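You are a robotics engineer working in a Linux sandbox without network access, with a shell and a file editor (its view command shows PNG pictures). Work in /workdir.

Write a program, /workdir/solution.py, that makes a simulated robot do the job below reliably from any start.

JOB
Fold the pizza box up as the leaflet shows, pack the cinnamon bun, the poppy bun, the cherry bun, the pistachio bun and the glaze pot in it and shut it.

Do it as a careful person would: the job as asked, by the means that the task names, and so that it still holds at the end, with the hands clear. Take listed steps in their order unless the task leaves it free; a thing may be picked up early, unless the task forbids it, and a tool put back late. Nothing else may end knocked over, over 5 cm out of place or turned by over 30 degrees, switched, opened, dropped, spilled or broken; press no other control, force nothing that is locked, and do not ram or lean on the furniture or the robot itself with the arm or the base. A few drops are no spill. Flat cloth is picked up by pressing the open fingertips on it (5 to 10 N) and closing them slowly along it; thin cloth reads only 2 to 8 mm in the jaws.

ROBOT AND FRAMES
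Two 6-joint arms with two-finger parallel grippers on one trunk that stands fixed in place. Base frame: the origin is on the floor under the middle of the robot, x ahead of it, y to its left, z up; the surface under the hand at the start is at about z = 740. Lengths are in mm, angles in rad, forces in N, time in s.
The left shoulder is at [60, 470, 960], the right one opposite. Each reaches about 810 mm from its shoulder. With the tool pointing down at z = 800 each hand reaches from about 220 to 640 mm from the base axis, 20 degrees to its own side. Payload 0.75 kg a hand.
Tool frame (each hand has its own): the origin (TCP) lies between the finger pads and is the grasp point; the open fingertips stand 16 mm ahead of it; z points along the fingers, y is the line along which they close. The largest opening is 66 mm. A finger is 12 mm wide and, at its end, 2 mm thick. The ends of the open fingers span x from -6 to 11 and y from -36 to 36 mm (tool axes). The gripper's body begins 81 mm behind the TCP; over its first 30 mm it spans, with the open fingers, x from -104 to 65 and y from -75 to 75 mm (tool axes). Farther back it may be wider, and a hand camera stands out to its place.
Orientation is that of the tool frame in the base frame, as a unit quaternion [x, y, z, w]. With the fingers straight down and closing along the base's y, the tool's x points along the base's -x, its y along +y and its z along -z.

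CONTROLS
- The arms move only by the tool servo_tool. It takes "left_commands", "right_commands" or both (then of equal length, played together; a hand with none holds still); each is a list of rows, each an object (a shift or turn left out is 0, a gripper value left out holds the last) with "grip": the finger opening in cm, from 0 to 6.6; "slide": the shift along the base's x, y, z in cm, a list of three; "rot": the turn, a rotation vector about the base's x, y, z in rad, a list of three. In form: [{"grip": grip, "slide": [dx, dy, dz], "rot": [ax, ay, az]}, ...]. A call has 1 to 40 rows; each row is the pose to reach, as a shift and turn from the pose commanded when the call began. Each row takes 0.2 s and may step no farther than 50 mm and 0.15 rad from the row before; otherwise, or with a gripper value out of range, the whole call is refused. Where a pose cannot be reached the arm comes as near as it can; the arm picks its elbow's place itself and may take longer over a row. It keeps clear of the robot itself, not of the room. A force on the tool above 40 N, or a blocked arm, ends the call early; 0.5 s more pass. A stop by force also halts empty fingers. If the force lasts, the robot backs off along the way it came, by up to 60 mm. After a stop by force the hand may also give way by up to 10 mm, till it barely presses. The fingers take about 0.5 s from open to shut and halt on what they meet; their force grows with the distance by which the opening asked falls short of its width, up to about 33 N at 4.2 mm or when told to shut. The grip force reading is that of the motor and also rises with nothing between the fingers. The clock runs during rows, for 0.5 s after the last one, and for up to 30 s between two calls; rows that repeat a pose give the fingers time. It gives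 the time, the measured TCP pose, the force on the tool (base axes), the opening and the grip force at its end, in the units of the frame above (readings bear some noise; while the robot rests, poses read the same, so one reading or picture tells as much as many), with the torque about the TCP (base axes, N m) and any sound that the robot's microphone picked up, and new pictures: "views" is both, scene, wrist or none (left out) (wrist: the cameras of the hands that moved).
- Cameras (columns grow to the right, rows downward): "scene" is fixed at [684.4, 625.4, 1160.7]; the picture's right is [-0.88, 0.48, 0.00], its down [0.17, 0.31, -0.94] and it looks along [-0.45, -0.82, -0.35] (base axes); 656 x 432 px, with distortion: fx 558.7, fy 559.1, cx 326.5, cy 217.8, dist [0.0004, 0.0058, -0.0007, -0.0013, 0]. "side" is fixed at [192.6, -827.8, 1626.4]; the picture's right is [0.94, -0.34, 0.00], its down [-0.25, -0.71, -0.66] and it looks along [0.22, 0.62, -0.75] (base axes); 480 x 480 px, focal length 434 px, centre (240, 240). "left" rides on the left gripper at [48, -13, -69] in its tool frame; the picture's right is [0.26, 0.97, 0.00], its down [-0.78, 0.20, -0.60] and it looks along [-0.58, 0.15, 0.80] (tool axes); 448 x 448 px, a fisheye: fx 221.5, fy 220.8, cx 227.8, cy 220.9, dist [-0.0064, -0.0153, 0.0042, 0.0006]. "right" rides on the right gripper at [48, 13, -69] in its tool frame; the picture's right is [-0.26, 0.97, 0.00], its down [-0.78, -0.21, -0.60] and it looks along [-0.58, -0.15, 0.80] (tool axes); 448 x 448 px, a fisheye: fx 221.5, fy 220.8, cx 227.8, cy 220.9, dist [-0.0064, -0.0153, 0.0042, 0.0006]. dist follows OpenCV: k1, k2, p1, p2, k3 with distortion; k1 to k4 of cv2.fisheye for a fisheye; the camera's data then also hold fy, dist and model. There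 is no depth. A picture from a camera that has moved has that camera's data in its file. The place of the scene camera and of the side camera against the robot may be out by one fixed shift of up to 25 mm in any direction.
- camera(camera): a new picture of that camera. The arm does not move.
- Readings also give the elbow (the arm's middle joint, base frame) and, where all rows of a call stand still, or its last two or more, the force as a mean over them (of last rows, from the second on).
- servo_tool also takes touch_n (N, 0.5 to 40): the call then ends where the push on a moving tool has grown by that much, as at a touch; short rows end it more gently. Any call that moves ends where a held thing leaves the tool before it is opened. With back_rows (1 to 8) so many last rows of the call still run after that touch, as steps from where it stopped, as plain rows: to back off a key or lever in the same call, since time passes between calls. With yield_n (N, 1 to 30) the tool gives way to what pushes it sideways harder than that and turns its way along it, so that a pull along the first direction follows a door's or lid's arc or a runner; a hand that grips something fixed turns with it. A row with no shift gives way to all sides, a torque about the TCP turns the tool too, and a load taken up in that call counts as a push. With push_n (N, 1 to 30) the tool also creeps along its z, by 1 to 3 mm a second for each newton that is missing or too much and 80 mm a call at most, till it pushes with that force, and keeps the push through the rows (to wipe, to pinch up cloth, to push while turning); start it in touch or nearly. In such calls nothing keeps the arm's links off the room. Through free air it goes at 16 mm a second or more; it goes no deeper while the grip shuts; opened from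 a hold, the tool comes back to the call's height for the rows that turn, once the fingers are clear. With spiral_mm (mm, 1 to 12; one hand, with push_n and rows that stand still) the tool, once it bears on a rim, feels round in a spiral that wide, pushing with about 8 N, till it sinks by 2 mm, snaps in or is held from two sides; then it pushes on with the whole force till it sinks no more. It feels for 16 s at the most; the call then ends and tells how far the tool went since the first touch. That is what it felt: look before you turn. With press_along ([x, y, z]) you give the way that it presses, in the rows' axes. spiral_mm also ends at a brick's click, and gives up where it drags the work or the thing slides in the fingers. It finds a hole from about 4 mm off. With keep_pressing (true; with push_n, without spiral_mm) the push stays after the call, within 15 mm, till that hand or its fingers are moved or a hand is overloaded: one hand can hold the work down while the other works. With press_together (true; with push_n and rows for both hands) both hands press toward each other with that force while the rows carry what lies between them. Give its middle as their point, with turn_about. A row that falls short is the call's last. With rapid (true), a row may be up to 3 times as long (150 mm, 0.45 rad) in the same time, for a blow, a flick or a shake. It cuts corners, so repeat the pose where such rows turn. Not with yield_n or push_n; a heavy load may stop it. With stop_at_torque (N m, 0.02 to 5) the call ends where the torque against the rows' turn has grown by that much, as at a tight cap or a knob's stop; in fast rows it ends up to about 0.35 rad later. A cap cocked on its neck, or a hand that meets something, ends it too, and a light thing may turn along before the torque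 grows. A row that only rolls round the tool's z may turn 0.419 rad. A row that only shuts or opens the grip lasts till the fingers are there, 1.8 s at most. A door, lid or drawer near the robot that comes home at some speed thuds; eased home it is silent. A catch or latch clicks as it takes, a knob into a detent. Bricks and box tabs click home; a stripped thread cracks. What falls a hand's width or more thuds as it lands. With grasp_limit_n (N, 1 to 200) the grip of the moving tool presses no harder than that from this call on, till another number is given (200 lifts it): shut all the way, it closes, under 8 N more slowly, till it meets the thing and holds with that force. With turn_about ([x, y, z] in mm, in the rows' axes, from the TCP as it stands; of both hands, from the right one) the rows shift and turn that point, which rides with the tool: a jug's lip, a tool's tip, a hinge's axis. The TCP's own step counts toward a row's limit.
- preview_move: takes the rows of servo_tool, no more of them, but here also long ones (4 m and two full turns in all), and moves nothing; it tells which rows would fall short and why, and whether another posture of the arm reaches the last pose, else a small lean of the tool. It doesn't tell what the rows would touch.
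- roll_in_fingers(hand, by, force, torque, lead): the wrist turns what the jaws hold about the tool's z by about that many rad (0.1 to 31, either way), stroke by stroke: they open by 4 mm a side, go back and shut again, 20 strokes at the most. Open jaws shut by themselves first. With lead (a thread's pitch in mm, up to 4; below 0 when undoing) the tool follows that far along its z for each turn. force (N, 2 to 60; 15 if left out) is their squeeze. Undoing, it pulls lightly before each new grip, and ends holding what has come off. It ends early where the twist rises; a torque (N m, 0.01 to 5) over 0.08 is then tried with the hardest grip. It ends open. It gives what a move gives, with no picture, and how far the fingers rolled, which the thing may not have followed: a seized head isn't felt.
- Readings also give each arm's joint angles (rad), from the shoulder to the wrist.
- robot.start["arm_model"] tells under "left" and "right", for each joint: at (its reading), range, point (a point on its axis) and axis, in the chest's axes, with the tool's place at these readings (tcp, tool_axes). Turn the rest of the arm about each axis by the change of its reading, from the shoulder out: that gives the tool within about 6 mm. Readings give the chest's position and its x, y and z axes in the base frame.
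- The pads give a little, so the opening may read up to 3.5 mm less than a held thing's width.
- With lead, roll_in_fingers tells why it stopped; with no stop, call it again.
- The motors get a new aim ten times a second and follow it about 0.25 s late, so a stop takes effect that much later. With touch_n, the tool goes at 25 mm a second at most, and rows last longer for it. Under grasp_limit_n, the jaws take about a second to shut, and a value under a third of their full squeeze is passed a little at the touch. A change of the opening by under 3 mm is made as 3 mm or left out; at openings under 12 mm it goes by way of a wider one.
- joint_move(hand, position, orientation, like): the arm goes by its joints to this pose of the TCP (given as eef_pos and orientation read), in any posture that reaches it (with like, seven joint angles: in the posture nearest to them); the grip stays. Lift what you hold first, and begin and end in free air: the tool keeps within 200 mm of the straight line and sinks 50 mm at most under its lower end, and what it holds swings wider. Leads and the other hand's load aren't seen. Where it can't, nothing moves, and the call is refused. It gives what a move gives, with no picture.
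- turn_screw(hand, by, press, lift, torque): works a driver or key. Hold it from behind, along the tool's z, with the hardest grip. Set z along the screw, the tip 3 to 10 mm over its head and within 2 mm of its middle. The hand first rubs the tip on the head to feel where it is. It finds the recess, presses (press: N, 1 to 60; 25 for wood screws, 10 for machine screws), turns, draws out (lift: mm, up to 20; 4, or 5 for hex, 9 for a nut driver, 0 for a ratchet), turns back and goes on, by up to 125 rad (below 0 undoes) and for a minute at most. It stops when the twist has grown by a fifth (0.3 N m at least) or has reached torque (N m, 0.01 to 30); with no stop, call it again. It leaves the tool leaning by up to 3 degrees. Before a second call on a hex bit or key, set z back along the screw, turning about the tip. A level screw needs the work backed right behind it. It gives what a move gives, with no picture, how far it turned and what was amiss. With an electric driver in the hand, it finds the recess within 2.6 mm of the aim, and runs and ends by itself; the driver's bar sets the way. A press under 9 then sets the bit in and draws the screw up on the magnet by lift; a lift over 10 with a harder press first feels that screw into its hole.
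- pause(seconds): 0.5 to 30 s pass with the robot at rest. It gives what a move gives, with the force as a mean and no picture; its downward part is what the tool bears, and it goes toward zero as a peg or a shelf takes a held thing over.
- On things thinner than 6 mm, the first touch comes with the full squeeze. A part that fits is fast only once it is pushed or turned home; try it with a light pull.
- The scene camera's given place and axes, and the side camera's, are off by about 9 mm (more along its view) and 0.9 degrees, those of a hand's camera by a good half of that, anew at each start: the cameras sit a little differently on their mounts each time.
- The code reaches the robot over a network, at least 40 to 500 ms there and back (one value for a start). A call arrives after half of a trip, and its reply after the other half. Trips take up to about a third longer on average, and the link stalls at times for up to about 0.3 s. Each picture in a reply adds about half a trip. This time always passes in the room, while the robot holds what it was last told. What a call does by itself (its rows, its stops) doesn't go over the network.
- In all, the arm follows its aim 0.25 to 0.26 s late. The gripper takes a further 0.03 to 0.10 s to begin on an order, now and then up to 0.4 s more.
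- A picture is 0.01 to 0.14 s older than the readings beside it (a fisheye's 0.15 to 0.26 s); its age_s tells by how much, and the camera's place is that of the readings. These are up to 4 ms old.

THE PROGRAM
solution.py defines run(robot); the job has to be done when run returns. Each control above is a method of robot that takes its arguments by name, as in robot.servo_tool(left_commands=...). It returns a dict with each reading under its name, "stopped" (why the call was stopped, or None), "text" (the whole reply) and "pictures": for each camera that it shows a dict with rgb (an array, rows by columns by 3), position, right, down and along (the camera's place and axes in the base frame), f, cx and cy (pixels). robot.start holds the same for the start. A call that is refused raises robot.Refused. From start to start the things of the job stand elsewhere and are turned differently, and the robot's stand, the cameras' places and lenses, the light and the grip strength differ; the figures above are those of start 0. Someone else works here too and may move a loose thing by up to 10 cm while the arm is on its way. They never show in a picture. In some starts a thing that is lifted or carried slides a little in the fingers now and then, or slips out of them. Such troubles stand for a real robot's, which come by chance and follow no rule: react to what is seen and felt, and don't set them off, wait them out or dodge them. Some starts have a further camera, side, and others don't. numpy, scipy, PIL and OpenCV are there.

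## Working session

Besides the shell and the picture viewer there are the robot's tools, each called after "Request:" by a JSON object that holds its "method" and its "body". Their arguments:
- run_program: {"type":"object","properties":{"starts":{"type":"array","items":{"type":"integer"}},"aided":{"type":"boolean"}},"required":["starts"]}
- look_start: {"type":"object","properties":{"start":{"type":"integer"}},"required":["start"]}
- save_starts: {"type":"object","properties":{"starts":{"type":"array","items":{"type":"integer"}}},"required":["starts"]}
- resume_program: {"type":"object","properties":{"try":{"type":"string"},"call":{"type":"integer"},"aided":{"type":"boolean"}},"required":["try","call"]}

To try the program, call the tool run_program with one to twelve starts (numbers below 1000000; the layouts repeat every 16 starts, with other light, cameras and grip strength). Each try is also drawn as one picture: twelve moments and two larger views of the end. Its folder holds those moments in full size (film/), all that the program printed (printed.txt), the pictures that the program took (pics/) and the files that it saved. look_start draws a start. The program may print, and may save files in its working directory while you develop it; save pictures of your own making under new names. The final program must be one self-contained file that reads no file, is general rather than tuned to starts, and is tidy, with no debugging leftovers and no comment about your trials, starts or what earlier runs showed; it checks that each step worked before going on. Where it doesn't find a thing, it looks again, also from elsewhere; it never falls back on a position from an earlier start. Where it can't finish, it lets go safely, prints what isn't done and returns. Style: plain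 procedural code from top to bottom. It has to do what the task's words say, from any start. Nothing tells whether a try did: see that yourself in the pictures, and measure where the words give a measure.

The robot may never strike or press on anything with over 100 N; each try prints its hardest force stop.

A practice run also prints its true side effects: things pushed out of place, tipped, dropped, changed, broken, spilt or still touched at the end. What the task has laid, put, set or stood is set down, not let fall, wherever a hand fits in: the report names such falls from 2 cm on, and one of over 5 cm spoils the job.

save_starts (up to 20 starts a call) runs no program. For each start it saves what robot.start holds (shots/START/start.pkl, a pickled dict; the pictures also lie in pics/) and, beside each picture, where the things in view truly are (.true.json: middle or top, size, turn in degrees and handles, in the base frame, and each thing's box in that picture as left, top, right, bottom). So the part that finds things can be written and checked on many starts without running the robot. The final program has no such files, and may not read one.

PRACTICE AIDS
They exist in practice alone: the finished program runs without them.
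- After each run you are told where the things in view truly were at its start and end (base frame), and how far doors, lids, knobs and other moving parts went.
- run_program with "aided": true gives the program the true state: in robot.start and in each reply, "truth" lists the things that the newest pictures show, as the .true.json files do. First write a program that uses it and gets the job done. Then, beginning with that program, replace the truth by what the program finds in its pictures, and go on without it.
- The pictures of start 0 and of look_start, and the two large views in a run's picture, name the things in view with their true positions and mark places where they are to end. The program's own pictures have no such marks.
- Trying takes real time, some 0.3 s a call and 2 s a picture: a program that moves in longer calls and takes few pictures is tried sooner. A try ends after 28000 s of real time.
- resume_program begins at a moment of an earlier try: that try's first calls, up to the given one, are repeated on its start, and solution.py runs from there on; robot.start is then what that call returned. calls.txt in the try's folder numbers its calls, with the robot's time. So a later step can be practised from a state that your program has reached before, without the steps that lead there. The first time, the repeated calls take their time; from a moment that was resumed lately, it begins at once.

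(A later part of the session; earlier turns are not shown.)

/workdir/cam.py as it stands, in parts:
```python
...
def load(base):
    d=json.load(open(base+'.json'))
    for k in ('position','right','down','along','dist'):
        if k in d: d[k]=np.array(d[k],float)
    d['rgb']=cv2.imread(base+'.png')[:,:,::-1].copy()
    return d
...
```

```bash
cd /workdir && cat fold.py dbg.py mk.sh pr.sh pm.py; cat tmp/r.py
```

```text
BOX = {"at": np.zeros(3), "R": np.eye(3)}
CARD = 3.0
OPEN = 66.0
LEVEL = -0.045
# Flaps that are raised off the table: the middle of the crease, the way the flap points, its width, and the places
# along the crease where a hand may take it.
FLAPS = {"right side": ((91.5, 0), (1, 0), 53.0, (0, -45, 45)), "left side": ((-91.5, 0), (-1, 0), 53.0, (0, -45, 45)),
         "right wing": ((87, 258), (1, 0), 44.5, (0, -25, 25)), "left wing": ((-87, 258), (-1, 0), 44.5, (0, -25, 25)),
         "flap": ((0, 333.4), (0, 1), 44.3, (0, -35, 35)), "inner wall": ((0, -153), (0, -1), 53.0, (0,))}


def on_box(x, y, z=0.0):
    return BOX["at"] + BOX["R"] @ [x, y, z]


def box_way(x, y, z=0.0):
    return BOX["R"] @ [x, y, z]


def kept_angle(folded):
    """What a crease keeps of the angle to which it was folded."""
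    return max(0.0, 0.59 * (folded - np.radians(13)))


def finger_at(point, R, offset, grip=None, force=None):
    """The step that puts the jaws' lowest corner, offset mm along their closing line, at a point."""
    return step(point - R @ [3.5 - 5 * np.tanh(12 * R[2, 0]), offset, 0], R, grip, force)


def flap_step(hold, tilt, u, z, offset, grip=None, press=0.0):
    """The hand tilts inward over a flap's crease. The point of the jaws that lies offset mm inward of their middle
    is u mm outside the crease and z mm over the table."""
    name, flip, lean, along = hold
    (x, y), (dx, dy) = FLAPS[name][:2]
    out = box_way(dx, dy)
    R = tool_axes(np.sin(tilt) * out - np.cos(tilt) * UP, flip * out) @ rot_y(lean)
    return finger_at(on_box(x + along * dy, y + along * dx, z) + u * out, R, -flip * offset, grip, -press * UP)


def flap_hold(name):
    """The best way for the right hand to take a flap, and its leeway."""
    poses = [(LEVEL, -10, 70, 33), (LEVEL, -8, 3, 33), (0.3, -8, 3, 30), (0.58, -8, 3, 30), (0.84, -8, 3, 28)]
    if name != "inner wall":
        poses += [(0.95, -20, 15, 0), (0.6, -12, 20, 0), (0.2, -5, 25, 0), (-0.25, 6, 25, 0), (-0.25, 6, 65, 0)]
    rated = []
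    for lean in (0, -0.17, 0.17, -0.35, 0.35):
        for along in FLAPS[name][3]:
            for flip in (1, -1):
                hold = (name, flip, lean, along)
                room = leeway("right", [flap_step(hold, *pose) for pose in poses])
                rated.append((min(room, 0.12) - 0.15 * abs(lean) - abs(along) / 2000, room, hold))
    return max(rated)[:0:-1]


def bite(hold, inset, angle, top):
    """One finger stands on the card inside the crease, the other grips the flap's edge and lifts it as the hand tilts;
    then it lets the flap spring back. Tells whether the edge stayed on the finger."""
    arm, size = ARM["right"], FLAPS[hold[0]][2]
    reach = size * np.cos(angle)
    least = size * np.cos(angle + 0.15) - 6
    follow({"right": [flap_step(hold, LEVEL, -inset, CARD, (inset + reach - 1) / 2, least, 16)] * 5}, grasp_limit_n=10)
    er("right", "closed")
    width = arm["width"]
    if width < least + 2:
        return False
    inside = np.clip(width - reach, 1, inset)
    tilts = np.linspace(LEVEL, top, int(top / 0.08) + 1)[1:]
    rise = np.minimum(np.sin(angle) + (3 + inside * np.sin(tilts)) / size, 0.8)
    widths = size * np.sqrt(1 - rise ** 2) + inside * np.cos(tilts)
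    widths += np.linspace(width - widths[0], -3 * top, len(tilts))
    least = widths[-1] - 12
    follow({"right": [flap_step(hold, t, -inset, CARD, w / 2, least, 16) for t, w in zip(tilts, widths)]})
    er("right", "top %.1f" % widths[-1]); tr()
    held = arm["width"] > least + 2
    follow({"right": [flap_step(hold, t, -inset, CARD, OPEN / 2, OPEN, 12) for t in [top] * 2 + list(tilts[-2::-1][::2]) + [LEVEL]]})
    return held


def lift_edge(hold, bites):
    arm, size = ARM["right"], FLAPS[hold[0]][2]
    inset = OPEN - 5.0 - size
    travel("right", *flap_step(hold, LEVEL, -inset, 20, OPEN / 2)[:2], OPEN)
    settle("right")
    follow({"right": line(arm["aim"], flap_step(hold, LEVEL, -inset, CARD, OPEN / 2), 50) + [flap_step(hold, LEVEL, -inset, CARD, OPEN / 2, press=14)] * 2})
    for angle, top in bites:
        bite(hold, inset, np.radians(angle), np.radians(top))
    return inset


def raise_flap(name, iron=False):
    arm, size = ARM["right"], FLAPS[name][2]
    hold, room = flap_hold(name)
    debug(hold, round(room, 2))
    wide = size > 50
    inset = lift_edge(hold, ((0, 20), (6, 48), (27, 48))[:3 if wide else 2])
    angle = np.radians(38 if wide else 34)
    middle, rise = -inset + (size * np.cos(angle) + 4) / 2, size * (1 - np.sin(angle))
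    follow({"right": [flap_step(hold, 0, middle, CARD + 1, 0, 0, 8)] * 4
            + [flap_step(hold, 0, middle * np.sqrt(1 - u), CARD + 1 + rise * u, 0, 0, 6) for u in np.linspace(0, 1, 10)[1:]]}, grasp_limit_n=25)
    er("right", "risen"); tr()
    radius = true_pose("right")[0][2] - TABLE - 1.5

    def pinched(t, grip=None, press=3):
        return flap_step(hold, t, -radius * np.sin(t), 1.5 + radius * np.cos(t), 0, grip, press)
    top = np.radians(48 if wide else 55)
    follow({"right": [pinched(0)] + [pinched(t) for t in np.arange(0, top, 0.1)] + [pinched(top)] * 2}, grasp_limit_n=200)
    er("right", "over"); tr()
    rest = kept_angle(top + np.pi / 2) - np.pi / 2
    follow({"right": [pinched(t) for t in np.arange(top, rest, -0.12)] + [pinched(rest)] + [pinched(rest, 30, 0)] * 3})
    move("right", arm["aim"][0] + 45 * UP)
    tr("up")
    if iron:
        locate_box()
        inset, lean = size - 10, np.radians(32)
        edge = np.array([inset + size * np.cos(rest + np.pi / 2) + 1.5, size * np.sin(rest + np.pi / 2) - 1.5])
        depth = edge @ [-np.sin(lean), np.cos(lean)]
        start = flap_step(hold, lean, -inset, CARD, OPEN / 2, OPEN)
        follow({"right": line(arm["aim"], (start[0] - (depth + 15) * start[1][:, 2], start[1]), 100, OPEN)})
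        follow({"right": line(arm["aim"], start, 60) + [flap_step(hold, lean, -inset, CARD, OPEN / 2, press=12)] * 2})
        first = edge @ [np.cos(lean), np.sin(lean)]
        path = []
        for w in np.arange(OPEN, 9, -3.5):
            u = np.clip((first - w) / 25, 0, 1)
            path.append(flap_step(hold, lean + (np.radians(50) - lean) * u, -inset, CARD, w / 2, w - 2, 14 + 8 * u))
        follow({"right": path})
        er("right", "ironing"); tr()
        follow({"right": [flap_step(hold, np.radians(50 - 25 * w / OPEN), -inset, CARD, w / 2, w, 8) for w in np.arange(12, OPEN + 1, 9)]})
        move("right", arm["aim"][0] + 65 * UP)
        tr("ironed")


def ear_step(corner, flip, swing, width, z=CARD, press=0.0):
    """One finger stands on the floor inside a corner; the other is swung round it, from outside the side wall inward."""
    sx, sy = corner
    way = box_way(sx * np.cos(swing), sy * np.sin(swing))
    R = tool_axes(np.sin(0.06) * way - np.cos(0.06) * UP, flip * way)
    return finger_at(on_box(68 * sx, 66 * sy, z), R, -flip * width / 2, width, -press * UP)


EAR_SWEEP = [(np.radians(a), np.interp(a, (27, 50, 70, 90, 115, 135), (66, 64, 54, 41, 22, 5))) for a in range(27, 136, 6)]


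def ear_hold(corner):
    return max((leeway("right", [ear_step(corner, flip, *EAR_SWEEP[0], 75)] + [ear_step(corner, flip, *s) for s in EAR_SWEEP[::3]]), flip)
               for flip in (1, -1))[::-1]


def fold_ear(corner):
    arm = ARM["right"]
    flip, room = ear_hold(corner)
    travel("right", *ear_step(corner, flip, *EAR_SWEEP[0], 75)[:2], OPEN, TABLE + 90)
    follow({"right": line(arm["aim"], ear_step(corner, flip, *EAR_SWEEP[0]), 70) + [ear_step(corner, flip, *EAR_SWEEP[0], press=16)] * 2})
    follow({"right": [ear_step(corner, flip, *s, press=18) for s in EAR_SWEEP]})
    er("right", "ear %.2f" % room); tr()
    back = [(np.radians(a), w) for a, w in ((128, 16), (121, 26), (114, 36), (107, 46), (100, 54), (93, 62))]
    follow({"right": [ear_step(corner, flip, *s, press=10) for s in back]})
    move("right", arm["aim"][0] + 75 * UP)


def slide_box(side, at, yaw):
    """Takes a raised side wall between the fingers and slides the box over the table to a new place."""
    arm, tilt = ARM["right"], np.radians(-15)
    old, old_yaw = BOX["at"].copy(), np.arctan2(BOX["R"][1, 0], BOX["R"][0, 0])
    swing = (yaw - old_yaw + np.pi) % (2 * np.pi) - np.pi
    count = int(max(np.linalg.norm(at - old) / 14, abs(swing) / 0.05)) + 1

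    def plan(hold):
        path = []
        for u in np.arange(count + 1) / count:
            BOX["at"], BOX["R"] = old + (at - old) * u, rot_z(old_yaw + swing * u)
            path.append(flap_step(hold, tilt, 6, 24, 0, 0))
        return path
    holds = [(side, flip, lean, along) for lean in (0, -0.3, 0.3) for along in (0, -45, 45) for flip in (1, -1)]
    path = max((plan(hold) for hold in holds), key=lambda p: min(leeway("right", p[::3] + p[-1:]), 0.1))
    tip, R = path[0][:2]
    travel("right", tip - 50 * R[:, 2], R, 40, TABLE + 90)
    move("right", tip, speed=70)
    follow({"right": [path[0]] * 4 + path + path[-1:]}, grasp_limit_n=200)
    move("right", path[-1][0], grip=30, hold=2)
    move("right", path[-1][0] + 50 * UP)
import pickle
np.set_printoptions(precision=1,suppress=True,linewidth=200)
TR={};PR={}
def debug(*a): print(*a)
def tr(tag=''):
    o=NOW['reply']; s=''
    for t in o.get('truth',[]):
        old=PR.get(t['name'],0); PR[t['name']]=t.get('now',0); TR[t['name']]=t
        if 'now' in t and abs(t['now'])>2.5 and round(t['now'])!=round(old): s+=' %s=%.0f'%(''.join(w[0] for w in t['name'][10:].split()),t['now'])
        if t['name']=='pizza box': s+=' box %d,%d,%d y%d'%(*t['centre'],t['yaw']%360)
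    snd=[l for l in o['text'].split('\n') if not l.startswith(('left_','right_','chest','time_s','right joints','left joints','stop','taken'))]
    print('%s t=%.0f'%(tag,o['time_s']),s,snd or '')
def er(h,tag=''):
    p,R=true_pose(h); f=lambda v:','.join('%.0f'%x for x in v); print(tag,h[0],'e',f(p-ARM[h]['aim'][0]),'F',f(NOW['reply'][h+'_force']),'w',ARM[h]['width'],end=' |')
CALS= {(0, 'right'): [-0.00945, -0.00272, 0.00386, 0.03703, -0.01185, 0.01735, -0.86276, -2.7309, 0.32524, -4.55429, -3.57339, 9.79986, -0.00062, -0.02345, 0.01875], (0, 'left'): [0.00781, 0.00112, -0.01235, -0.00622, 0.01618, -0.02214, 2.59882, 2.46937, -1.66987, -1.69764, 0.11549, -2.49272, -0.00095, -0.00944, 0.02256], (3, 'right'): [-0.00918, -0.002, -0.00045, 0.03591, 0.03202, -0.02601, 5.79795, -2.69412, -0.28994, 8.14306, -4.39379, -6.23499, 0.00788, -0.00051, 0.00697], (3, 'left'): [0.01646, 0.00814, -0.00743, -0.05152, -0.002, -0.0161, 0.04589, -1.62392, -2.0177, -0.72513, 1.94099, 6.39648, -0.00877, 0.00243, 0.01141], (15, 'right'): [-0.00923, -0.00053, 0.00612, 0.02368, -0.04798, 0.00257, -7.71209, -0.28298, 1.62472, -2.38419, 8.28306, 2.00787, -0.00103, 0.02841, -0.02945], (15, 'left'): [-0.0085, -0.00835, 0.01093, 0.03287, 0.00428, -0.0254, 3.75221, -0.00657, -4.05883, 0.62442, -0.16573, -4.62412, -0.00273, -0.00822, 0.02556]}


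def locate_box():
    tr_quiet()
    b=TR['pizza box']; c=complex(*b['centre'][:2]); r=np.exp(1j*np.radians(b['yaw']))*9000
    now={t['name']:t for t in NOW['reply']['truth']}
    for k,v in {'right side':91.5,'left side':-91.5,'front wall':-96.5j,'back wall':96.5j}.items():
        if 'pizza box '+k in now: r+=(complex(*now['pizza box '+k]['pivot'][:2])-c)*np.conj(v)
    BOX['at']=np.array([c.real,c.imag,TABLE]); BOX['R']=rot_z(np.angle(r))
def tr_quiet():
    for t in NOW['reply'].get('truth',[]): TR[t['name']]=t
def usecal(s):
    for h in ARM: ARM[h]['cal']=np.array(CALS[s,h]); ARM[h]['aim']=true_pose(h)
def look(tag='',cam='scene'):
    NOW['reply']={**NOW['reply'],**NOW['robot'].camera(camera=cam)}; tr(tag)
def jtorque(h):
    o=NOW['reply']; q=ARM[h]['q']; s=-1 if h=='left' else 1
    tip,R=forward(h,q); J=forward(h,q,True)
    A=np.array([turn_between(R,forward(h,q+1e-5*np.eye(6)[i])[1])/1e-5 for i in range(6)]).T
    F=np.array(o[h+'_force']); T=np.array(o[h+'_ft_torque'])+np.cross(-TIP*R[:,2]/1000,F)
    cp,cR=ARM[h]['sent']; qc=inverse(h,cp+TIP*cR[:,2],cR)
    return J.T@F/1000+A.T@T, q-qc
#!/bin/bash
cd /workdir; cat core.py fold.py dbg.py $1 > solution.py; python3 -m pyflakes solution.py 2>/dev/null | head; python3 -c "import ast;ast.parse(open('solution.py').read())"
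#!/bin/bash
# pr.sh [n] : head of the newest printed.txt, leaving out what run_program's tail shows
f=$(ls -d /workdir/runs/* | tail -1)/printed.txt; head -c -${1:-1950} $f | cut -c1-170
import sys,glob
from mont import *
run=sorted(glob.glob('runs/%s_*'%sys.argv[1]))[0] if sys.argv[1]!='l' else sorted(glob.glob('runs/*'))[-1]
pat=sys.argv[2].split(','); a,b=int(sys.argv[3]),int(sys.argv[4]); cols=int(sys.argv[5]); sc=float(sys.argv[6])
f=[x for x in sorted(glob.glob(run+'/pics/*.png')) if any(p in x.split('/')[-1] for p in pat) and a<=int(x.split('/')[-1].split('_')[0])<=b]
mont(f,'tmp/a.png',cols,sc,[x.split('/')[-1][:-4] for x in f])
def run(robot):
    begin(robot); tr(); usecal(0); locate_box()
    raise_flap('right side'); look(); locate_box()
    slide_box('right side',np.array([400,-215,TABLE]),np.radians(165)); look(); locate_box()
    raise_flap('left side'); look()
    for c in ((-1,-1),(1,-1),(1,1),(-1,1)):
        locate_box(); fold_ear(c); look()
    locate_box()
    hold,room=flap_hold('inner wall'); debug(hold,room)
    lift_edge(hold,((0,30),(6,48),(22,48)))
    move('right',ARM['right']['aim'][0]+90*UP); look(); look('','side')
```

View /workdir/start0/pics/000_side.png

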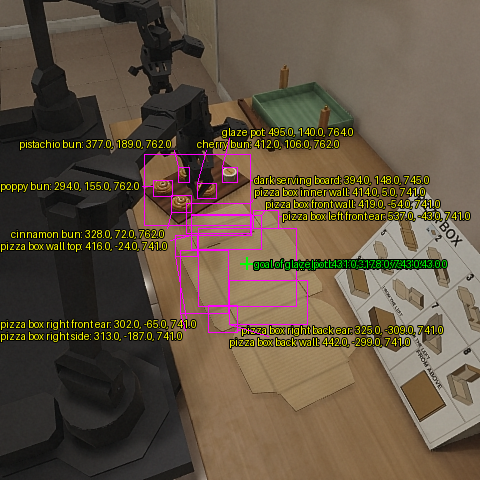

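View /workdir/start0/pics/000_scene.png

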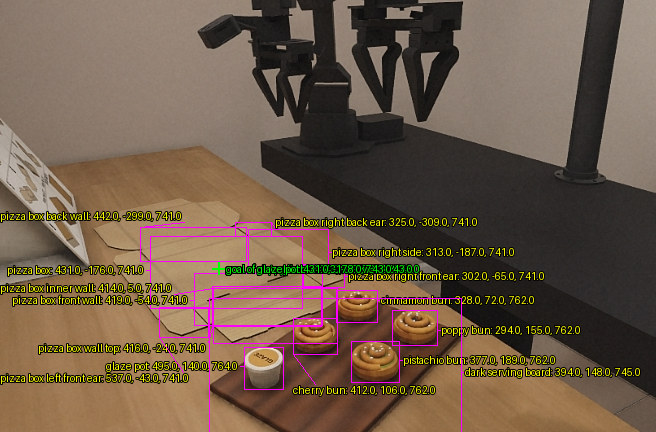

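```bash
cd /workdir && cat cam.py fit0.py cal1.py cal1_lib.py mont.py; ls runs; ls runs/018*; python3 -c "
import json
d=json.load(open('shots/0/pics/'+[f for f in __import__('os').listdir('shots/0/pics') if 'side.true' in f][0]))
print(json.dumps(d)[:6000])"
```

```text
import numpy as np, cv2, json, glob
from scipy.spatial.transform import Rotation as Rot
np.set_printoptions(precision=1,suppress=True,linewidth=200)
def load(base):
    d=json.load(open(base+'.json'))
    for k in ('position','right','down','along','dist'):
        if k in d: d[k]=np.array(d[k],float)
    d['rgb']=cv2.imread(base+'.png')[:,:,::-1].copy()
    return d
def camRT(p):
    R=np.column_stack([p['right'],p['down'],p['along']]); u,s,v=np.linalg.svd(R)
    return u@v,np.array(p['position'],float)
def projc(p,Q):
    x,y,z=Q[...,0],Q[...,1],Q[...,2]
    fy=p.get('fy',p['f'])
    if p.get('model')=='fisheye':
        r=np.hypot(x,y)+1e-9; th=np.arctan2(r,z); k=p['dist']; t2=th*th
        s=th*(1+t2*(k[0]+t2*(k[1]+t2*(k[2]+t2*k[3]))))/r
        return np.stack([p['cx']+p['f']*x*s,p['cy']+fy*y*s],-1)
    z=np.maximum(z,1e-3); a=x/z;b=y/z
    if 'dist' in p:
        k=p['dist']; r2=np.minimum(a*a+b*b,4); s=1+r2*(k[0]+r2*(k[1]+r2*k[4]))
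        a,b=a*s+2*k[2]*a*b+k[3]*(r2+2*a*a),b*s+k[2]*(r2+2*b*b)+2*k[3]*a*b
    return np.stack([p['cx']+p['f']*a,p['cy']+fy*b],-1)
def proj(p,P,RT=None):
    R,t=RT or camRT(p)
    return projc(p,(np.asarray(P,float)-t)@R)
def Rz(a): return np.array([[np.cos(a),-np.sin(a),0],[np.sin(a),np.cos(a),0],[0,0,1]])
def rectify(p,c,yaw,xr,yr,s,RT=None):
    X,Y=np.meshgrid(np.arange(xr[0],xr[1],1/s),np.arange(yr[0],yr[1],1/s),indexing='ij')
    P=np.stack([X,Y,0*X],-1)@Rz(yaw).T+c
    uv=proj(p,P,RT).astype(np.float32)
    return cv2.remap(p['rgb'],uv[...,0],uv[...,1],cv2.INTER_CUBIC)
from cam import *
from scipy.ndimage import map_coordinates, gaussian_filter1d
import pickle
HALF=[(0,-206),(33,-206),(34,-209),(66,-209),(67,-206),(86,-206),(88.7,-156),(94,-152.5),(132.5,-152.5),(142.5,-133),(142.5,-94),(144.5,-93),(144.5,93),(142.5,94),(142.5,133),(132.5,152.5),(94,152.5),(87,156.5),(97,159.5),(107,168.5),(115,180.5),(131.5,206.5),(131.5,309.5),(87,326.5),(81.5,333.5),(70,377.7),(0,377.7)]
CRE=[((91.5,-93),(91.5,93)),((0,96.5),(88,96.5)),((0,149.7),(86,149.7)),((0,333.4),(82,333.4)),((87,158),(87,328)),((0,-96.5),(30,-96.5)),((95,93.3),(140,93.3)),((95,-93.3),(140,-93.3)),((93,-148),(93,-98)),((93,148),(93,98)),((36,-89.8),(66,-89.8))]
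def samples(step=7):
    P=[];N=[];K=[]
    for kind,segs in ((0,list(zip(HALF,HALF[1:]))),(1,CRE)):
        for a,b in segs:
            a=np.array(a,float);b=np.array(b,float);L=np.linalg.norm(b-a)
            if L<12: continue
            n=int(L//step); d=(b-a)/L
            for u in (np.arange(n)+.5)/n:
                for s in (1,-1):
                    P.append(np.r_[(a+(b-a)*u)*[s,1],3]); N.append([-d[1]*s,d[0],0]); K.append(kind)
    return np.array(P),np.array(N),np.array(K)
def chans(rgb):
    x=np.log(cv2.GaussianBlur(rgb.astype(np.float32),(0,0),0.7)+4)
    C=(x[...,1]-x[...,0])-.45*(x[...,2]-x[...,1]); Y=x[...,:2].mean(-1)
    bad=cv2.dilate((rgb.max(-1)<55).astype(np.uint8),np.ones((1,1)))
    bad=cv2.dilate(cv2.morphologyEx(bad,cv2.MORPH_OPEN,np.ones((7,7))),np.ones((7,7)))
    return C,Y,bad
def fit(p,R,t,P,N,K,sched=(20,14,9,6,4,3,2,1.5,1.5)):
    C,Y,bad=chans(p['rgb']); H,W=C.shape
    T=np.cross(N,[0,0,1])
    for sig in sched:
        uv=proj(p,P,(R,t)); tu=proj(p,P+T,(R,t))-uv; tu/=np.linalg.norm(tu,axis=1)[:,None]
        n=np.c_[-tu[:,1],tu[:,0]]; n*=np.sign(((proj(p,P+N,(R,t))-uv)*n).sum(1))[:,None]
        r=int(2.5*sig+4); d=np.arange(-r,r+.1,0.5)
        g=uv[:,None,None,:]+d[None,:,None,None]*n[:,None,None,:]+np.arange(-3,4,1.5)[None,None,:,None]*tu[:,None,None,:]
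        co=[g[...,1],g[...,0]]
        c=map_coordinates(C,co,order=1).mean(2); y=map_coordinates(Y,co,order=1).mean(2); b=map_coordinates(bad,co,order=0,cval=1).max(2)
        s0=gaussian_filter1d(c,2.4,order=1,axis=1)/0.006; s1=gaussian_filter1d(y,2.6,order=2,axis=1)/0.003
        s=np.clip(np.where(K[:,None]==0,s0,s1),0,None)*(1-b)
        pk=np.zeros_like(s); pk[:,1:-1]=(s[:,1:-1]>s[:,:-2])&(s[:,1:-1]>=s[:,2:])&(b[:,2:]==0)&(b[:,:-2]==0)
        off=np.zeros_like(s); off[:,1:-1]=.25*(s[:,:-2]-s[:,2:])/np.minimum(s[:,:-2]-2*s[:,1:-1]+s[:,2:],-1e-9)
        D=d+off*pk; sc=pk*s**3/(0.4+s**3)
        Q=(P-t)@R; J=np.zeros((len(P),6))
        for k in range(6):
            e=np.zeros(6); e[k]=1
            J[:,k]=((projc(p,Q-e[:3]*.1-np.cross(e[3:]*1e-3,Q))-uv)*n).sum(1)/(.1 if k<3 else 1e-3)
        x=np.zeros(6); pr=np.diag(1/np.array([10,10,10,.06,.06,.06])**2)
        for it in range(5):
            w=sc*np.exp(-.5*((D-(J@x)[:,None])/sig)**2); ws=w.sum(1); m=(w*D).sum(1)/(ws+1e-9); ww=ws/(ws+0.15)
            Hs=J.T@(J*ww[:,None]); x=np.linalg.solve(Hs+pr*sig**2,J.T@(ww*m))
        t=t+R@x[:3]; R=R@Rot.from_rotvec(x[3:]).as_matrix()
    vis=b[:,len(d)//2]==0
    return R,t,ww[vis].mean(),vis.sum(),np.sqrt(((m-J@x)**2*ww).sum()/ww.sum()),Hs
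def boxpose(TR):
    A=[];Bq=[]
    loc={'':(0,0),' right front ear':(118,-122.6),' left front ear':(-118,-122.6),' right side':(118,0),' left side':(-118,0),' front wall':(0,-123.2),' wall top':(0,-153),' inner wall':(0,-182.3),' back wall':(0,123.2),' right back ear':(118,122.6),' left back ear':(-118,122.6)}
    for k,v in loc.items():
        if 'pizza box'+k in TR: A.append(complex(*v)); Bq.append(complex(*TR['pizza box'+k]['centre'][:2]))
    A=np.array(A);Bq=np.array(Bq); r=((Bq-Bq.mean())*np.conj(A-A.mean())).sum(); r/=abs(r); c=Bq.mean()-r*A.mean()
    return np.array([c.real,c.imag,740]),np.angle(r)
if __name__=='__main__':
    P0,N0,K=samples(); acc=0;cnt=0; OUT={}
    for s in (0,3,15):
        TR,L=pickle.load(open(f'runs/007_start{s}/log.pkl','rb')); c,yaw=boxpose(TR); B=Rz(yaw)
        for a in L:
            p=a['pic']; R0,t0=camRT(p)
            R,t,q,nv,rms,Hs=fit(p,R0,t0,P0@B.T+c,N0@B.T,K)
            a.update(Rc=R,tc=t,qual=q,nv=nv,Hs=Hs)
            if 0: print(s,a['h'],'%.2f %d %.2f'%(q,nv,rms),(t-t0)@R0,np.degrees(Rot.from_matrix(R0.T@R).as_rotvec()))
            if q>0.6 and a['h']=='right':
                im=rectify(p,c+[0,0,3],yaw,(-160,160),(-225,395),3,(R,t)).astype(np.float32)
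                X,Y=np.meshgrid(np.arange(-160,160,1/3),np.arange(-225,395,1/3),indexing='ij'); Pw=np.stack([X,Y,0*X],-1)@B.T+c
                dd=np.linalg.norm(Pw-t,axis=-1); w=((t[2]-743)/dd)**4/dd**4*cv2.erode((im.max(-1)>70).astype(np.uint8),np.ones((31,31)))
                acc=acc+im*w[...,None]; cnt=cnt+w
        OUT[s]=(c,yaw,L)
    pickle.dump(OUT,open('tmp/calib.pkl','wb'))
    im=(acc+acc[::-1])/(cnt+cnt[::-1]+1e-20)[...,None]; im=np.clip((im-im.mean((0,1)))*3+im.mean((0,1)),0,255).astype(np.uint8)[:,:,::-1].copy()
    f=lambda x,y:(int((y+225)*3),int((x+160)*3))
    for a,b in list(zip(HALF,HALF[1:]))+CRE: cv2.line(im,f(-a[0],a[1]),f(-b[0],b[1]),(255,0,0),1)
    cv2.imwrite('tmp/a.png',im)
from kin import *
from cam import camRT
from scipy.optimize import least_squares
OUT=pickle.load(open('tmp/calib.pkl','rb'))
def grav(h,q):
    p,R,J=fk6(h,q,True); c=-110*R[:,2]-15*R[:,0]
    Jc=J[:3]+np.cross(J[3:].T,c).T
    return -Jc[2]/100
def mount(h,a):
    p,R=fk6(h,a['q']); R=Rot.from_quat(a['quat']).as_matrix(); Rc,tc=camRT(a['pic']); return R.T@Rc,R.T@(tc-a['pr'])
def model(h,a,x,M,mode):
    g=grav(h,a['q']); q=a['q']+x[:6]
    if 'f' in mode: q=q+x[12:18]*g
    if 's' in mode: q=q+x[18:24]*np.tanh(g/0.03)
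    if 'd' in mode: q=q+x[24:30]*np.sign(a['dq'])
    p,R=fk6(h,q); Rc=R@M[0]@Rot.from_rotvec(x[9:12]).as_matrix(); tc=p+R@(M[1]+x[6:9]*100)
    if 'b' in mode: tc=tc+x[30:33]*100
    return Rc,tc,p,R
for s,(c,yaw,L) in OUT.items():
  for h in ('right','left'):
    A=[a for a in L if a['h']==h and a['qual']>.6]; Ms=[mount(h,a) for a in A]; M=(Rot.from_matrix([m[0] for m in Ms]).mean().as_matrix(),np.mean([m[1] for m in Ms],0))
    for mode in ('','f','fs','fd','fsdb'):
        def res(x,raw=False):
            r=[]
            for a in A:
                Rc,tc,p,R=model(h,a,x,M,mode); dt=(tc-a['tc'])@Rc; dr=Rot.from_matrix(a['Rc'].T@Rc).as_rotvec()
                tip=M[0].T@(np.array([0,0,16])-M[1])
                r.append(np.r_[dt+np.cross(dr,tip),np.degrees(dr)*3])
            return np.array(r) if raw else np.r_[np.ravel(r),x/0.05]
        o=least_squares(res,np.zeros(33)); r=res(o.x,True)
        print(s,h,mode,len(A),'tip rms',r[:,:3].std(0),'rot',r[:,3:].std(0)/3)
        if mode in('fsdb',): print('     off',np.degrees(o.x[:6]),'mnt',o.x[6:9]*100,np.degrees(o.x[9:12]),'\n     flex',np.degrees(o.x[12:18]),'sg',np.degrees(o.x[18:24]),'dir',np.degrees(o.x[24:30]),o.x[30:]*100)
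from kin import *
from cam import camRT
from scipy.optimize import least_squares
OUT=pickle.load(open('tmp/calib.pkl','rb'))
def grav(h,q):
    p,R,J=fk6(h,q,True); c=-110*R[:,2]-15*R[:,0]
    Jc=J[:3]+np.cross(J[3:].T,c).T
    return -Jc[2]/100
def mount(h,a):
    p,R=fk6(h,a['q']); R=Rot.from_quat(a['quat']).as_matrix(); Rc,tc=camRT(a['pic']); return R.T@Rc,R.T@(tc-a['pr'])
def model(h,a,x,M,mode):
    g=grav(h,a['q']); q=a['q']+x[:6]
    if 'f' in mode: q=q+x[12:18]*g
    if 's' in mode: q=q+x[18:24]*np.tanh(g/0.03)
    if 'd' in mode: q=q+x[24:30]*np.sign(a['dq'])
    p,R=fk6(h,q); Rc=R@M[0]@Rot.from_rotvec(x[9:12]).as_matrix(); tc=p+R@(M[1]+x[6:9]*100)
    if 'b' in mode: tc=tc+x[30:33]*100
    return Rc,tc,p,R
import sys,cv2,numpy as np
def mont(files,out,cols,scale=1.0,labels=None):
    ims=[cv2.imread(f) if isinstance(f,str) else f for f in files]
    h=max(i.shape[0] for i in ims); w=max(i.shape[1] for i in ims)
    rows=(len(ims)+cols-1)//cols
    M=np.zeros((rows*h,cols*w,3),np.uint8)
    for k,i in enumerate(ims):
        M[k//cols*h:k//cols*h+i.shape[0],k%cols*w:k%cols*w+i.shape[1]]=i
        if labels: cv2.putText(M,str(labels[k]),(k%cols*w+4,k//cols*h+18),0,0.6,(0,255,255),2)
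    if scale!=1: M=cv2.resize(M,None,fx=scale,fy=scale,interpolation=cv2.INTER_AREA if scale<1 else cv2.INTER_CUBIC)
    cv2.imwrite(out,M)
002_start0
003_start0
004_start0
005_start0
006_start0
007_start0
007_start15
007_start3
008_start0
009_start0
010_start0
011_start0
012_start0
013_start0
014_start0
015_start0
016_start0
017_start0
018_start0
calls.txt
film
film.png
pics
printed.txt
solution.py
{"time_s": 0.0, "things": [{"name": "pizza box", "centre": [431.0, -176.0, 741.0], "size": [183.0, 193.0, 3.0], "yaw": -175.0, "tilt": 0, "foot_top_z": [740.0, 743.0], "box": [198, 228, 296, 306]}, {"name": "cinnamon bun", "centre": [328.0, 72.0, 762.0], "corners": [[307.0, 55.0, 761.0], [345.0, 50.0, 761.0], [350.0, 88.0, 761.0], [312.0, 93.0, 761.0]], "top_z": 778.0, "box": [171, 195, 191, 212]}, {"name": "pizza box inside", "top": [431.0, -178.0, 743.0], "size": [156.0, 156.0], "yaw": -175.0}, {"name": "poppy bun", "centre": [294.0, 155.0, 762.0], "corners": [[271.0, 140.0, 759.0], [310.0, 134.0, 761.0], [316.0, 172.0, 761.0], [279.0, 178.0, 760.0]], "top_z": 778.0, "box": [153, 180, 172, 196]}, {"name": "cherry bun", "centre": [412.0, 106.0, 762.0], "corners": [[390.0, 89.0, 761.0], [426.0, 83.0, 759.0], [434.0, 121.0, 759.0], [395.0, 127.0, 761.0]], "top_z": 779.0, "box": [197, 183, 216, 198]}, {"name": "pistachio bun", "centre": [377.0, 189.0, 762.0], "corners": [[356.0, 172.0, 761.0], [394.0, 168.0, 761.0], [399.0, 206.0, 761.0], [361.0, 211.0, 761.0]], "top_z": 778.0, "box": [178, 167, 189, 182]}, {"name": "glaze pot", "centre": [495.0, 140.0, 764.0], "size": [43.0, 43.0, 29.0], "yaw": -68.0, "tilt": 0, "foot_top_z": [750.0, 779.0], "box": [222, 167, 237, 182]}, {"name": "pizza box right front ear", "centre": [302.0, -65.0, 741.0], "handles": [[304.0, -43.0, 741.0]],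 "moves": "turns", "axis": [1.0, 0.09, 0.0], "pivot": [304.0, -95.0, 741.0], "now": -0.0, "shut_open": [90.0, 0.0], "box": [175, 235, 197, 256]}, {"name": "pizza box right side", "centre": [313.0, -187.0, 741.0], "moves": "turns", "axis": [-0.09, 1.0, 0.0], "pivot": [340.0, -185.0, 741.0], "now": 0.0, "shut_open": [90.0, 0.0], "box": [180, 250, 228, 313]}, {"name": "pizza box front wall", "centre": [419.0, -54.0, 741.0], "moves": "turns", "axis": [1.0, 0.09, 0.0], "pivot": [422.0, -80.0, 741.0], "now": -0.0, "shut_open": [90.0, 0.0], "box": [191, 215, 261, 249]}, {"name": "pizza box wall top", "centre": [416.0, -24.0, 741.0], "moves": "turns", "axis": [1.0, 0.09, 0.0], "pivot": [417.0, -28.0, 741.0], "now": -0.0, "shut_open": [90.0, 0.0], "box": [191, 214, 251, 235]}, {"name": "pizza box inner wall", "centre": [414.0, 5.0, 741.0], "handles": [[412.0, 23.0, 741.0]], "moves": "turns", "axis": [1.0, 0.09, 0.0], "pivot": [416.0, -21.0, 741.0], "now": 0.0, "shut_open": [90.0, 0.0], "box": [186, 203, 250, 233]}, {"name": "dark serving board", "centre": [394.0, 148.0, 745.0], "size": [180.0, 270.0, 10.0], "yaw": -68.0, "tilt": 0, "foot_top_z": [740.0, 750.0], "box": [144, 154, 250, 225]}, {"name": "pizza box right back ear", "centre": [325.0, -309.0, 741.0], "handles": [[331.0, -332.0, 741.0]], "moves": "turns", "axis": [-1.0, -0.09, 0.0], "pivot": [321.0, -280.0, 741.0], "now": 0.0, "shut_open": [90.0, 0.0], "box": [208, 305, 237, 332]}, {"name": "pizza box back wall", "centre": [442.0, -299.0, 741.0], "moves": "turns", "axis": [-1.0, -0.09, 0.0], "pivot": [440.0, -273.0, 741.0], "now": -0.0, "shut_open": [90.0, 0.0], "box": [229, 280, 307, 324]}, {"name": "pizza box left front ear", "centre": [537.0, -43.0, 741.0], "handles": [[524.0, -22.0, 741.0]], "moves": "turns", "axis":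 [1.0, 0.09, 0.0], "pivot": [540.0, -73.0, 741.0], "now": -0.0, "shut_open": [90.0, 0.0], "box": [253, 210, 278, 228]}]}
```

View /workdir/runs/018_start0/film.png

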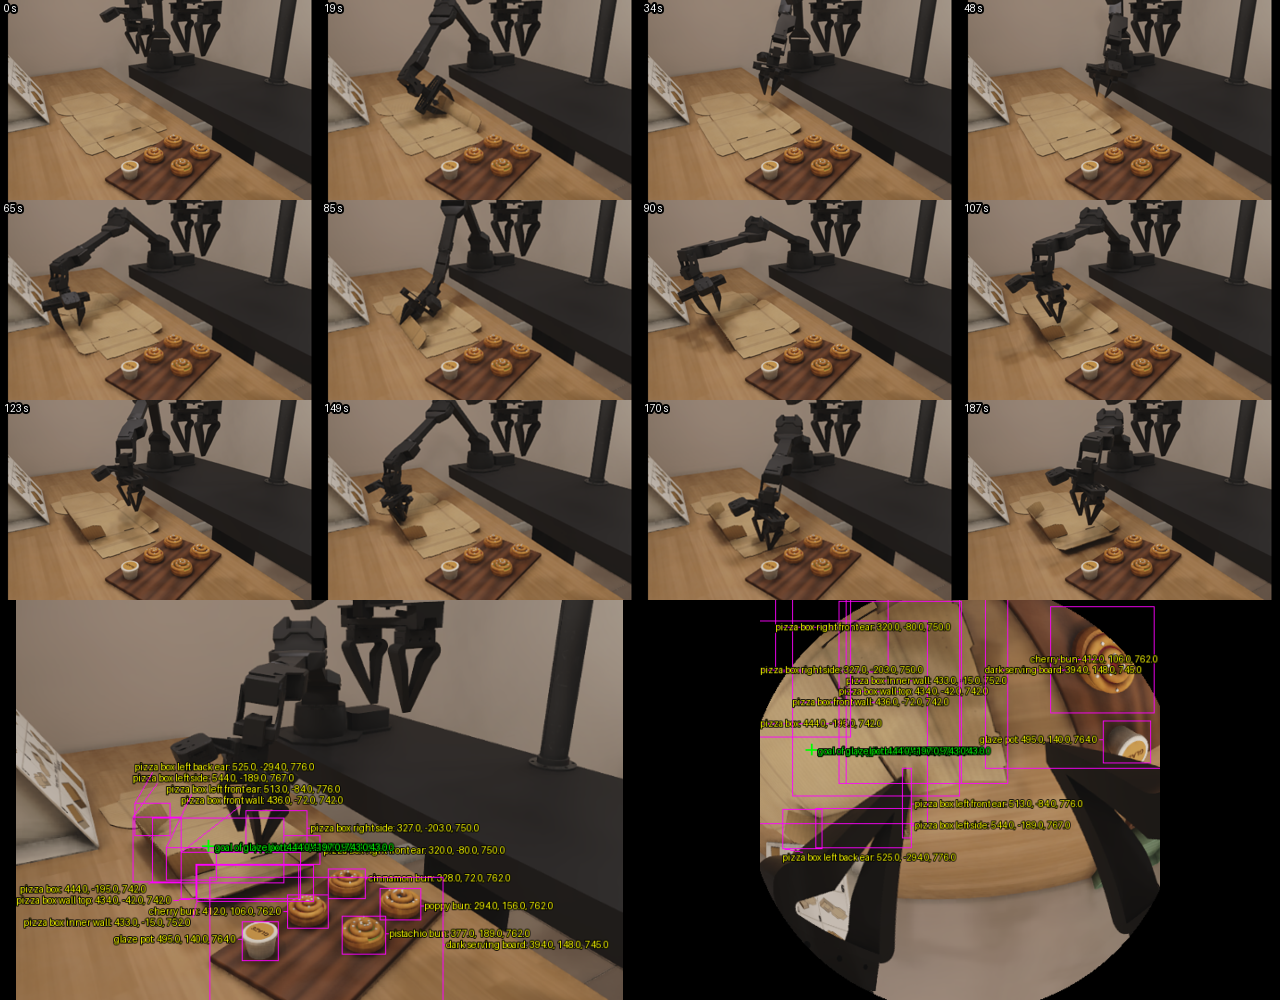

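```bash
cd /workdir && cat runs/018_start0/printed.txt | cut -c1-260; ls tmp pics | head -80
```

```text
 t=0  box 431,-176,741 y185 
('right side', -1, 0, 45) 0.06
closed r e -2,-2,-1 F -10,-7,19 w 59.8 |top 58.1 r e -1,-1,0 F -15,-11,22 w 58.3 | t=12  box 430,-176,741 y185 rs=26 
closed r e -1,-1,-1 F -10,-7,19 w 58.2 |top 52.6 r e -1,-0,1 F -17,-10,26 w 52.5 | t=19  box 432,-175,741 y185 rs=63 
SHORT ['stopped in row 1 (right hand): the force on the tool passed its limit at 42 N (the readings are from after the stop); the commanded pose is now the me']
closed r e 0,0,2 F 6,6,1 w 37.9 |risen r e 3,1,3 F -6,-6,2 w 0.0 | t=26  box 447,-179,741 y183 rs=19 
over r e 5,2,2 F -11,-6,3 w 0.0 | t=29  box 447,-179,741 y183 
up t=34  box 447,-179,741 y183 
 t=34  box 447,-179,741 y183 
 t=47  box 447,-179,741 y183 
('left side', -1, 0, -45) -0.05
closed r e 1,-1,-0 F 18,9,8 w 58.3 |top 56.7 r e -3,-1,-2 F 5,2,9 w 45.1 | t=61  box 443,-179,741 y182 ls=6 
closed r e -1,0,-0 F 2,-0,10 w 50.4 |top 50.3 r e -0,-1,0 F -2,-2,22 w 49.4 | t=67  box 439,-179,741 y182 ls=56 
closed r e -2,1,-0 F 5,2,10 w 46.4 |top 43.3 r e -0,1,2 F 1,-1,20 w 43.0 | t=75  box 440,-180,741 y181 ls=75 
risen r e -4,-3,-13 F 17,9,-4 w 1.9 | t=82  box 444,-185,745 y182 ls=85 rs=20 
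over r e -2,-1,-3 F 1,-0,5 w 1.9 | t=85  box 440,-186,742 y182 ls=134 
SHORT ['right hand out of reach, approached as far as the arm can: row 13 (row 13: joint 2 at its end (1 is at the shoulder); short by 4.0 mm and 0.017 rad)']
up t=90  box 447,-186,742 y182 ls=71 
 t=90  box 447,-186,742 y182 
ear -0.03 r e -4,5,-1 F 7,8,23 w 5.2 | t=103  box 447,-184,741 y182 lfe=125 ls=72 
 t=106  box 450,-189,741 y182 lfe=64 ls=70 
ear 0.43 r e 0,-0,-0 F 3,3,7 w 4.8 | t=119  box 449,-188,741 y181 rs=18 
 t=122  box 449,-189,741 y182 
ear 0.44 r e 0,-3,-1 F 8,2,8 w 5.0 | t=134  box 445,-187,741 y183 rs=17 
 t=137  box 444,-184,741 y183 
ear 0.30 r e -2,-0,-1 F -9,-6,23 w 4.2 | t=149  box 446,-187,741 y182 lbe=134 ls=71 lfe=63 
 t=152  box 447,-184,741 y182 lbe=70 ls=70 
('inner wall', 1, -0.17, 0) -0.015061059427583012
closed r e -2,2,-1 F -0,2,7 w 61.2 |top 57.9 r e -4,2,-1 F 8,11,7 w 53.9 | t=166  box 447,-187,742 y183 iw=15 wt=19 
closed r e -0,-1,-1 F 2,3,10 w 55.4 |top 51.2 r e -1,-3,-4 F -1,-0,18 w 40.0 | t=173  box 446,-190,742 y183 wt=3 iw=6 lbe=69 
closed r e -3,1,-1 F -6,-5,6 w 50.5 |top 45.7 r e -2,3,3 F -0,3,20 w 47.4 | t=181  box 445,-193,742 y184 iw=50 wt=10 rs=18 
 t=186  box 444,-195,742 y184 iw=21 wt=3 
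 t=186  box 444,-195,742 y184 
pics:

tmp:
CAL.pkl
a.png
b.png
calib.pkl
grid.py
k.py
r.py
top.py
```

```bash
cd /workdir && cat tmp/top.py && python3 tmp/top.py; cat tmp/grid.py
```

```text
import sys; sys.path.insert(0,'.')
from cam import *
from mont import mont
ims=[]
for s in range(16):
    f=glob.glob(f'shots/{s}/pics/*side.json') or glob.glob(f'shots/{s}/pics/*scene.json')
    p=load(f[0][:-5])
    im=rectify(p,np.array([0,0,740.]),0,(100,850),(-800,450),0.38)[::-1,::-1,::-1].copy()
    for x in range(200,801,100): cv2.line(im,(0,int((850-x)*.38)),(8,int((850-x)*.38)),(0,255,255),1); cv2.line(im,(465,int((850-x)*.38)),(475,int((850-x)*.38)),(0,255,255),1)
    g=lambda x,y:(int((450-y)*.38),int((850-x)*.38))
    cv2.rectangle(im,g(410-145,-230+209),g(410+145,-230-378),(0,0,255),1)
    ims.append(im)
mont(ims,'tmp/a.png',4,1,list(range(16)))
exec(open('core.py').read()+open('fold.py').read())
for h in ('left','right'): ARM[h]={'cal':np.zeros(15)}
def rate(x,y,yaw):
    BOX['at']=np.array([x,y,TABLE]); BOX['R']=rot_z(np.radians(yaw))
    r={n:flap_flip(n)[1] for n in FLAPS}
    for c in ((1,-1),(1,1),(-1,1),(-1,-1)):
        r[c]=max(leeway("right", [ear_step(c, flip, *EAR_SWEEP[0], 75)] + [ear_step(c, flip, *s) for s in EAR_SWEEP[::3]]) for flip in (1,-1))
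    return r
for yaw in (150,165,180,195):
    print('yaw',yaw)
    for y in (-160,-200,-240,-280):
        s=''
        for x in (360,385,410,435,460,485):
            r=rate(x,y,yaw); k=min(r,key=r.get); s+=' %5.2f %-8s'%(r[k],str(k).replace(' ','')[:8])
        print(y,s)
L=[(431,-176,185),(346,-193,179),(433,-201,170),(392,-210,193),(489,-118,185),(448,-108,194),(490,-259,156),(422,-260,183),(349,-216,149),(433,-163,167),(478,-324,144),(360,-155,193),(432,-182,182),(379,-114,146),(329,-258,183),(439,-218,167)]
for i,l in enumerate(L):
    r=rate(*l); print(i,l,'%.2f %.2f'%(r['right side'],r['left side']))
```

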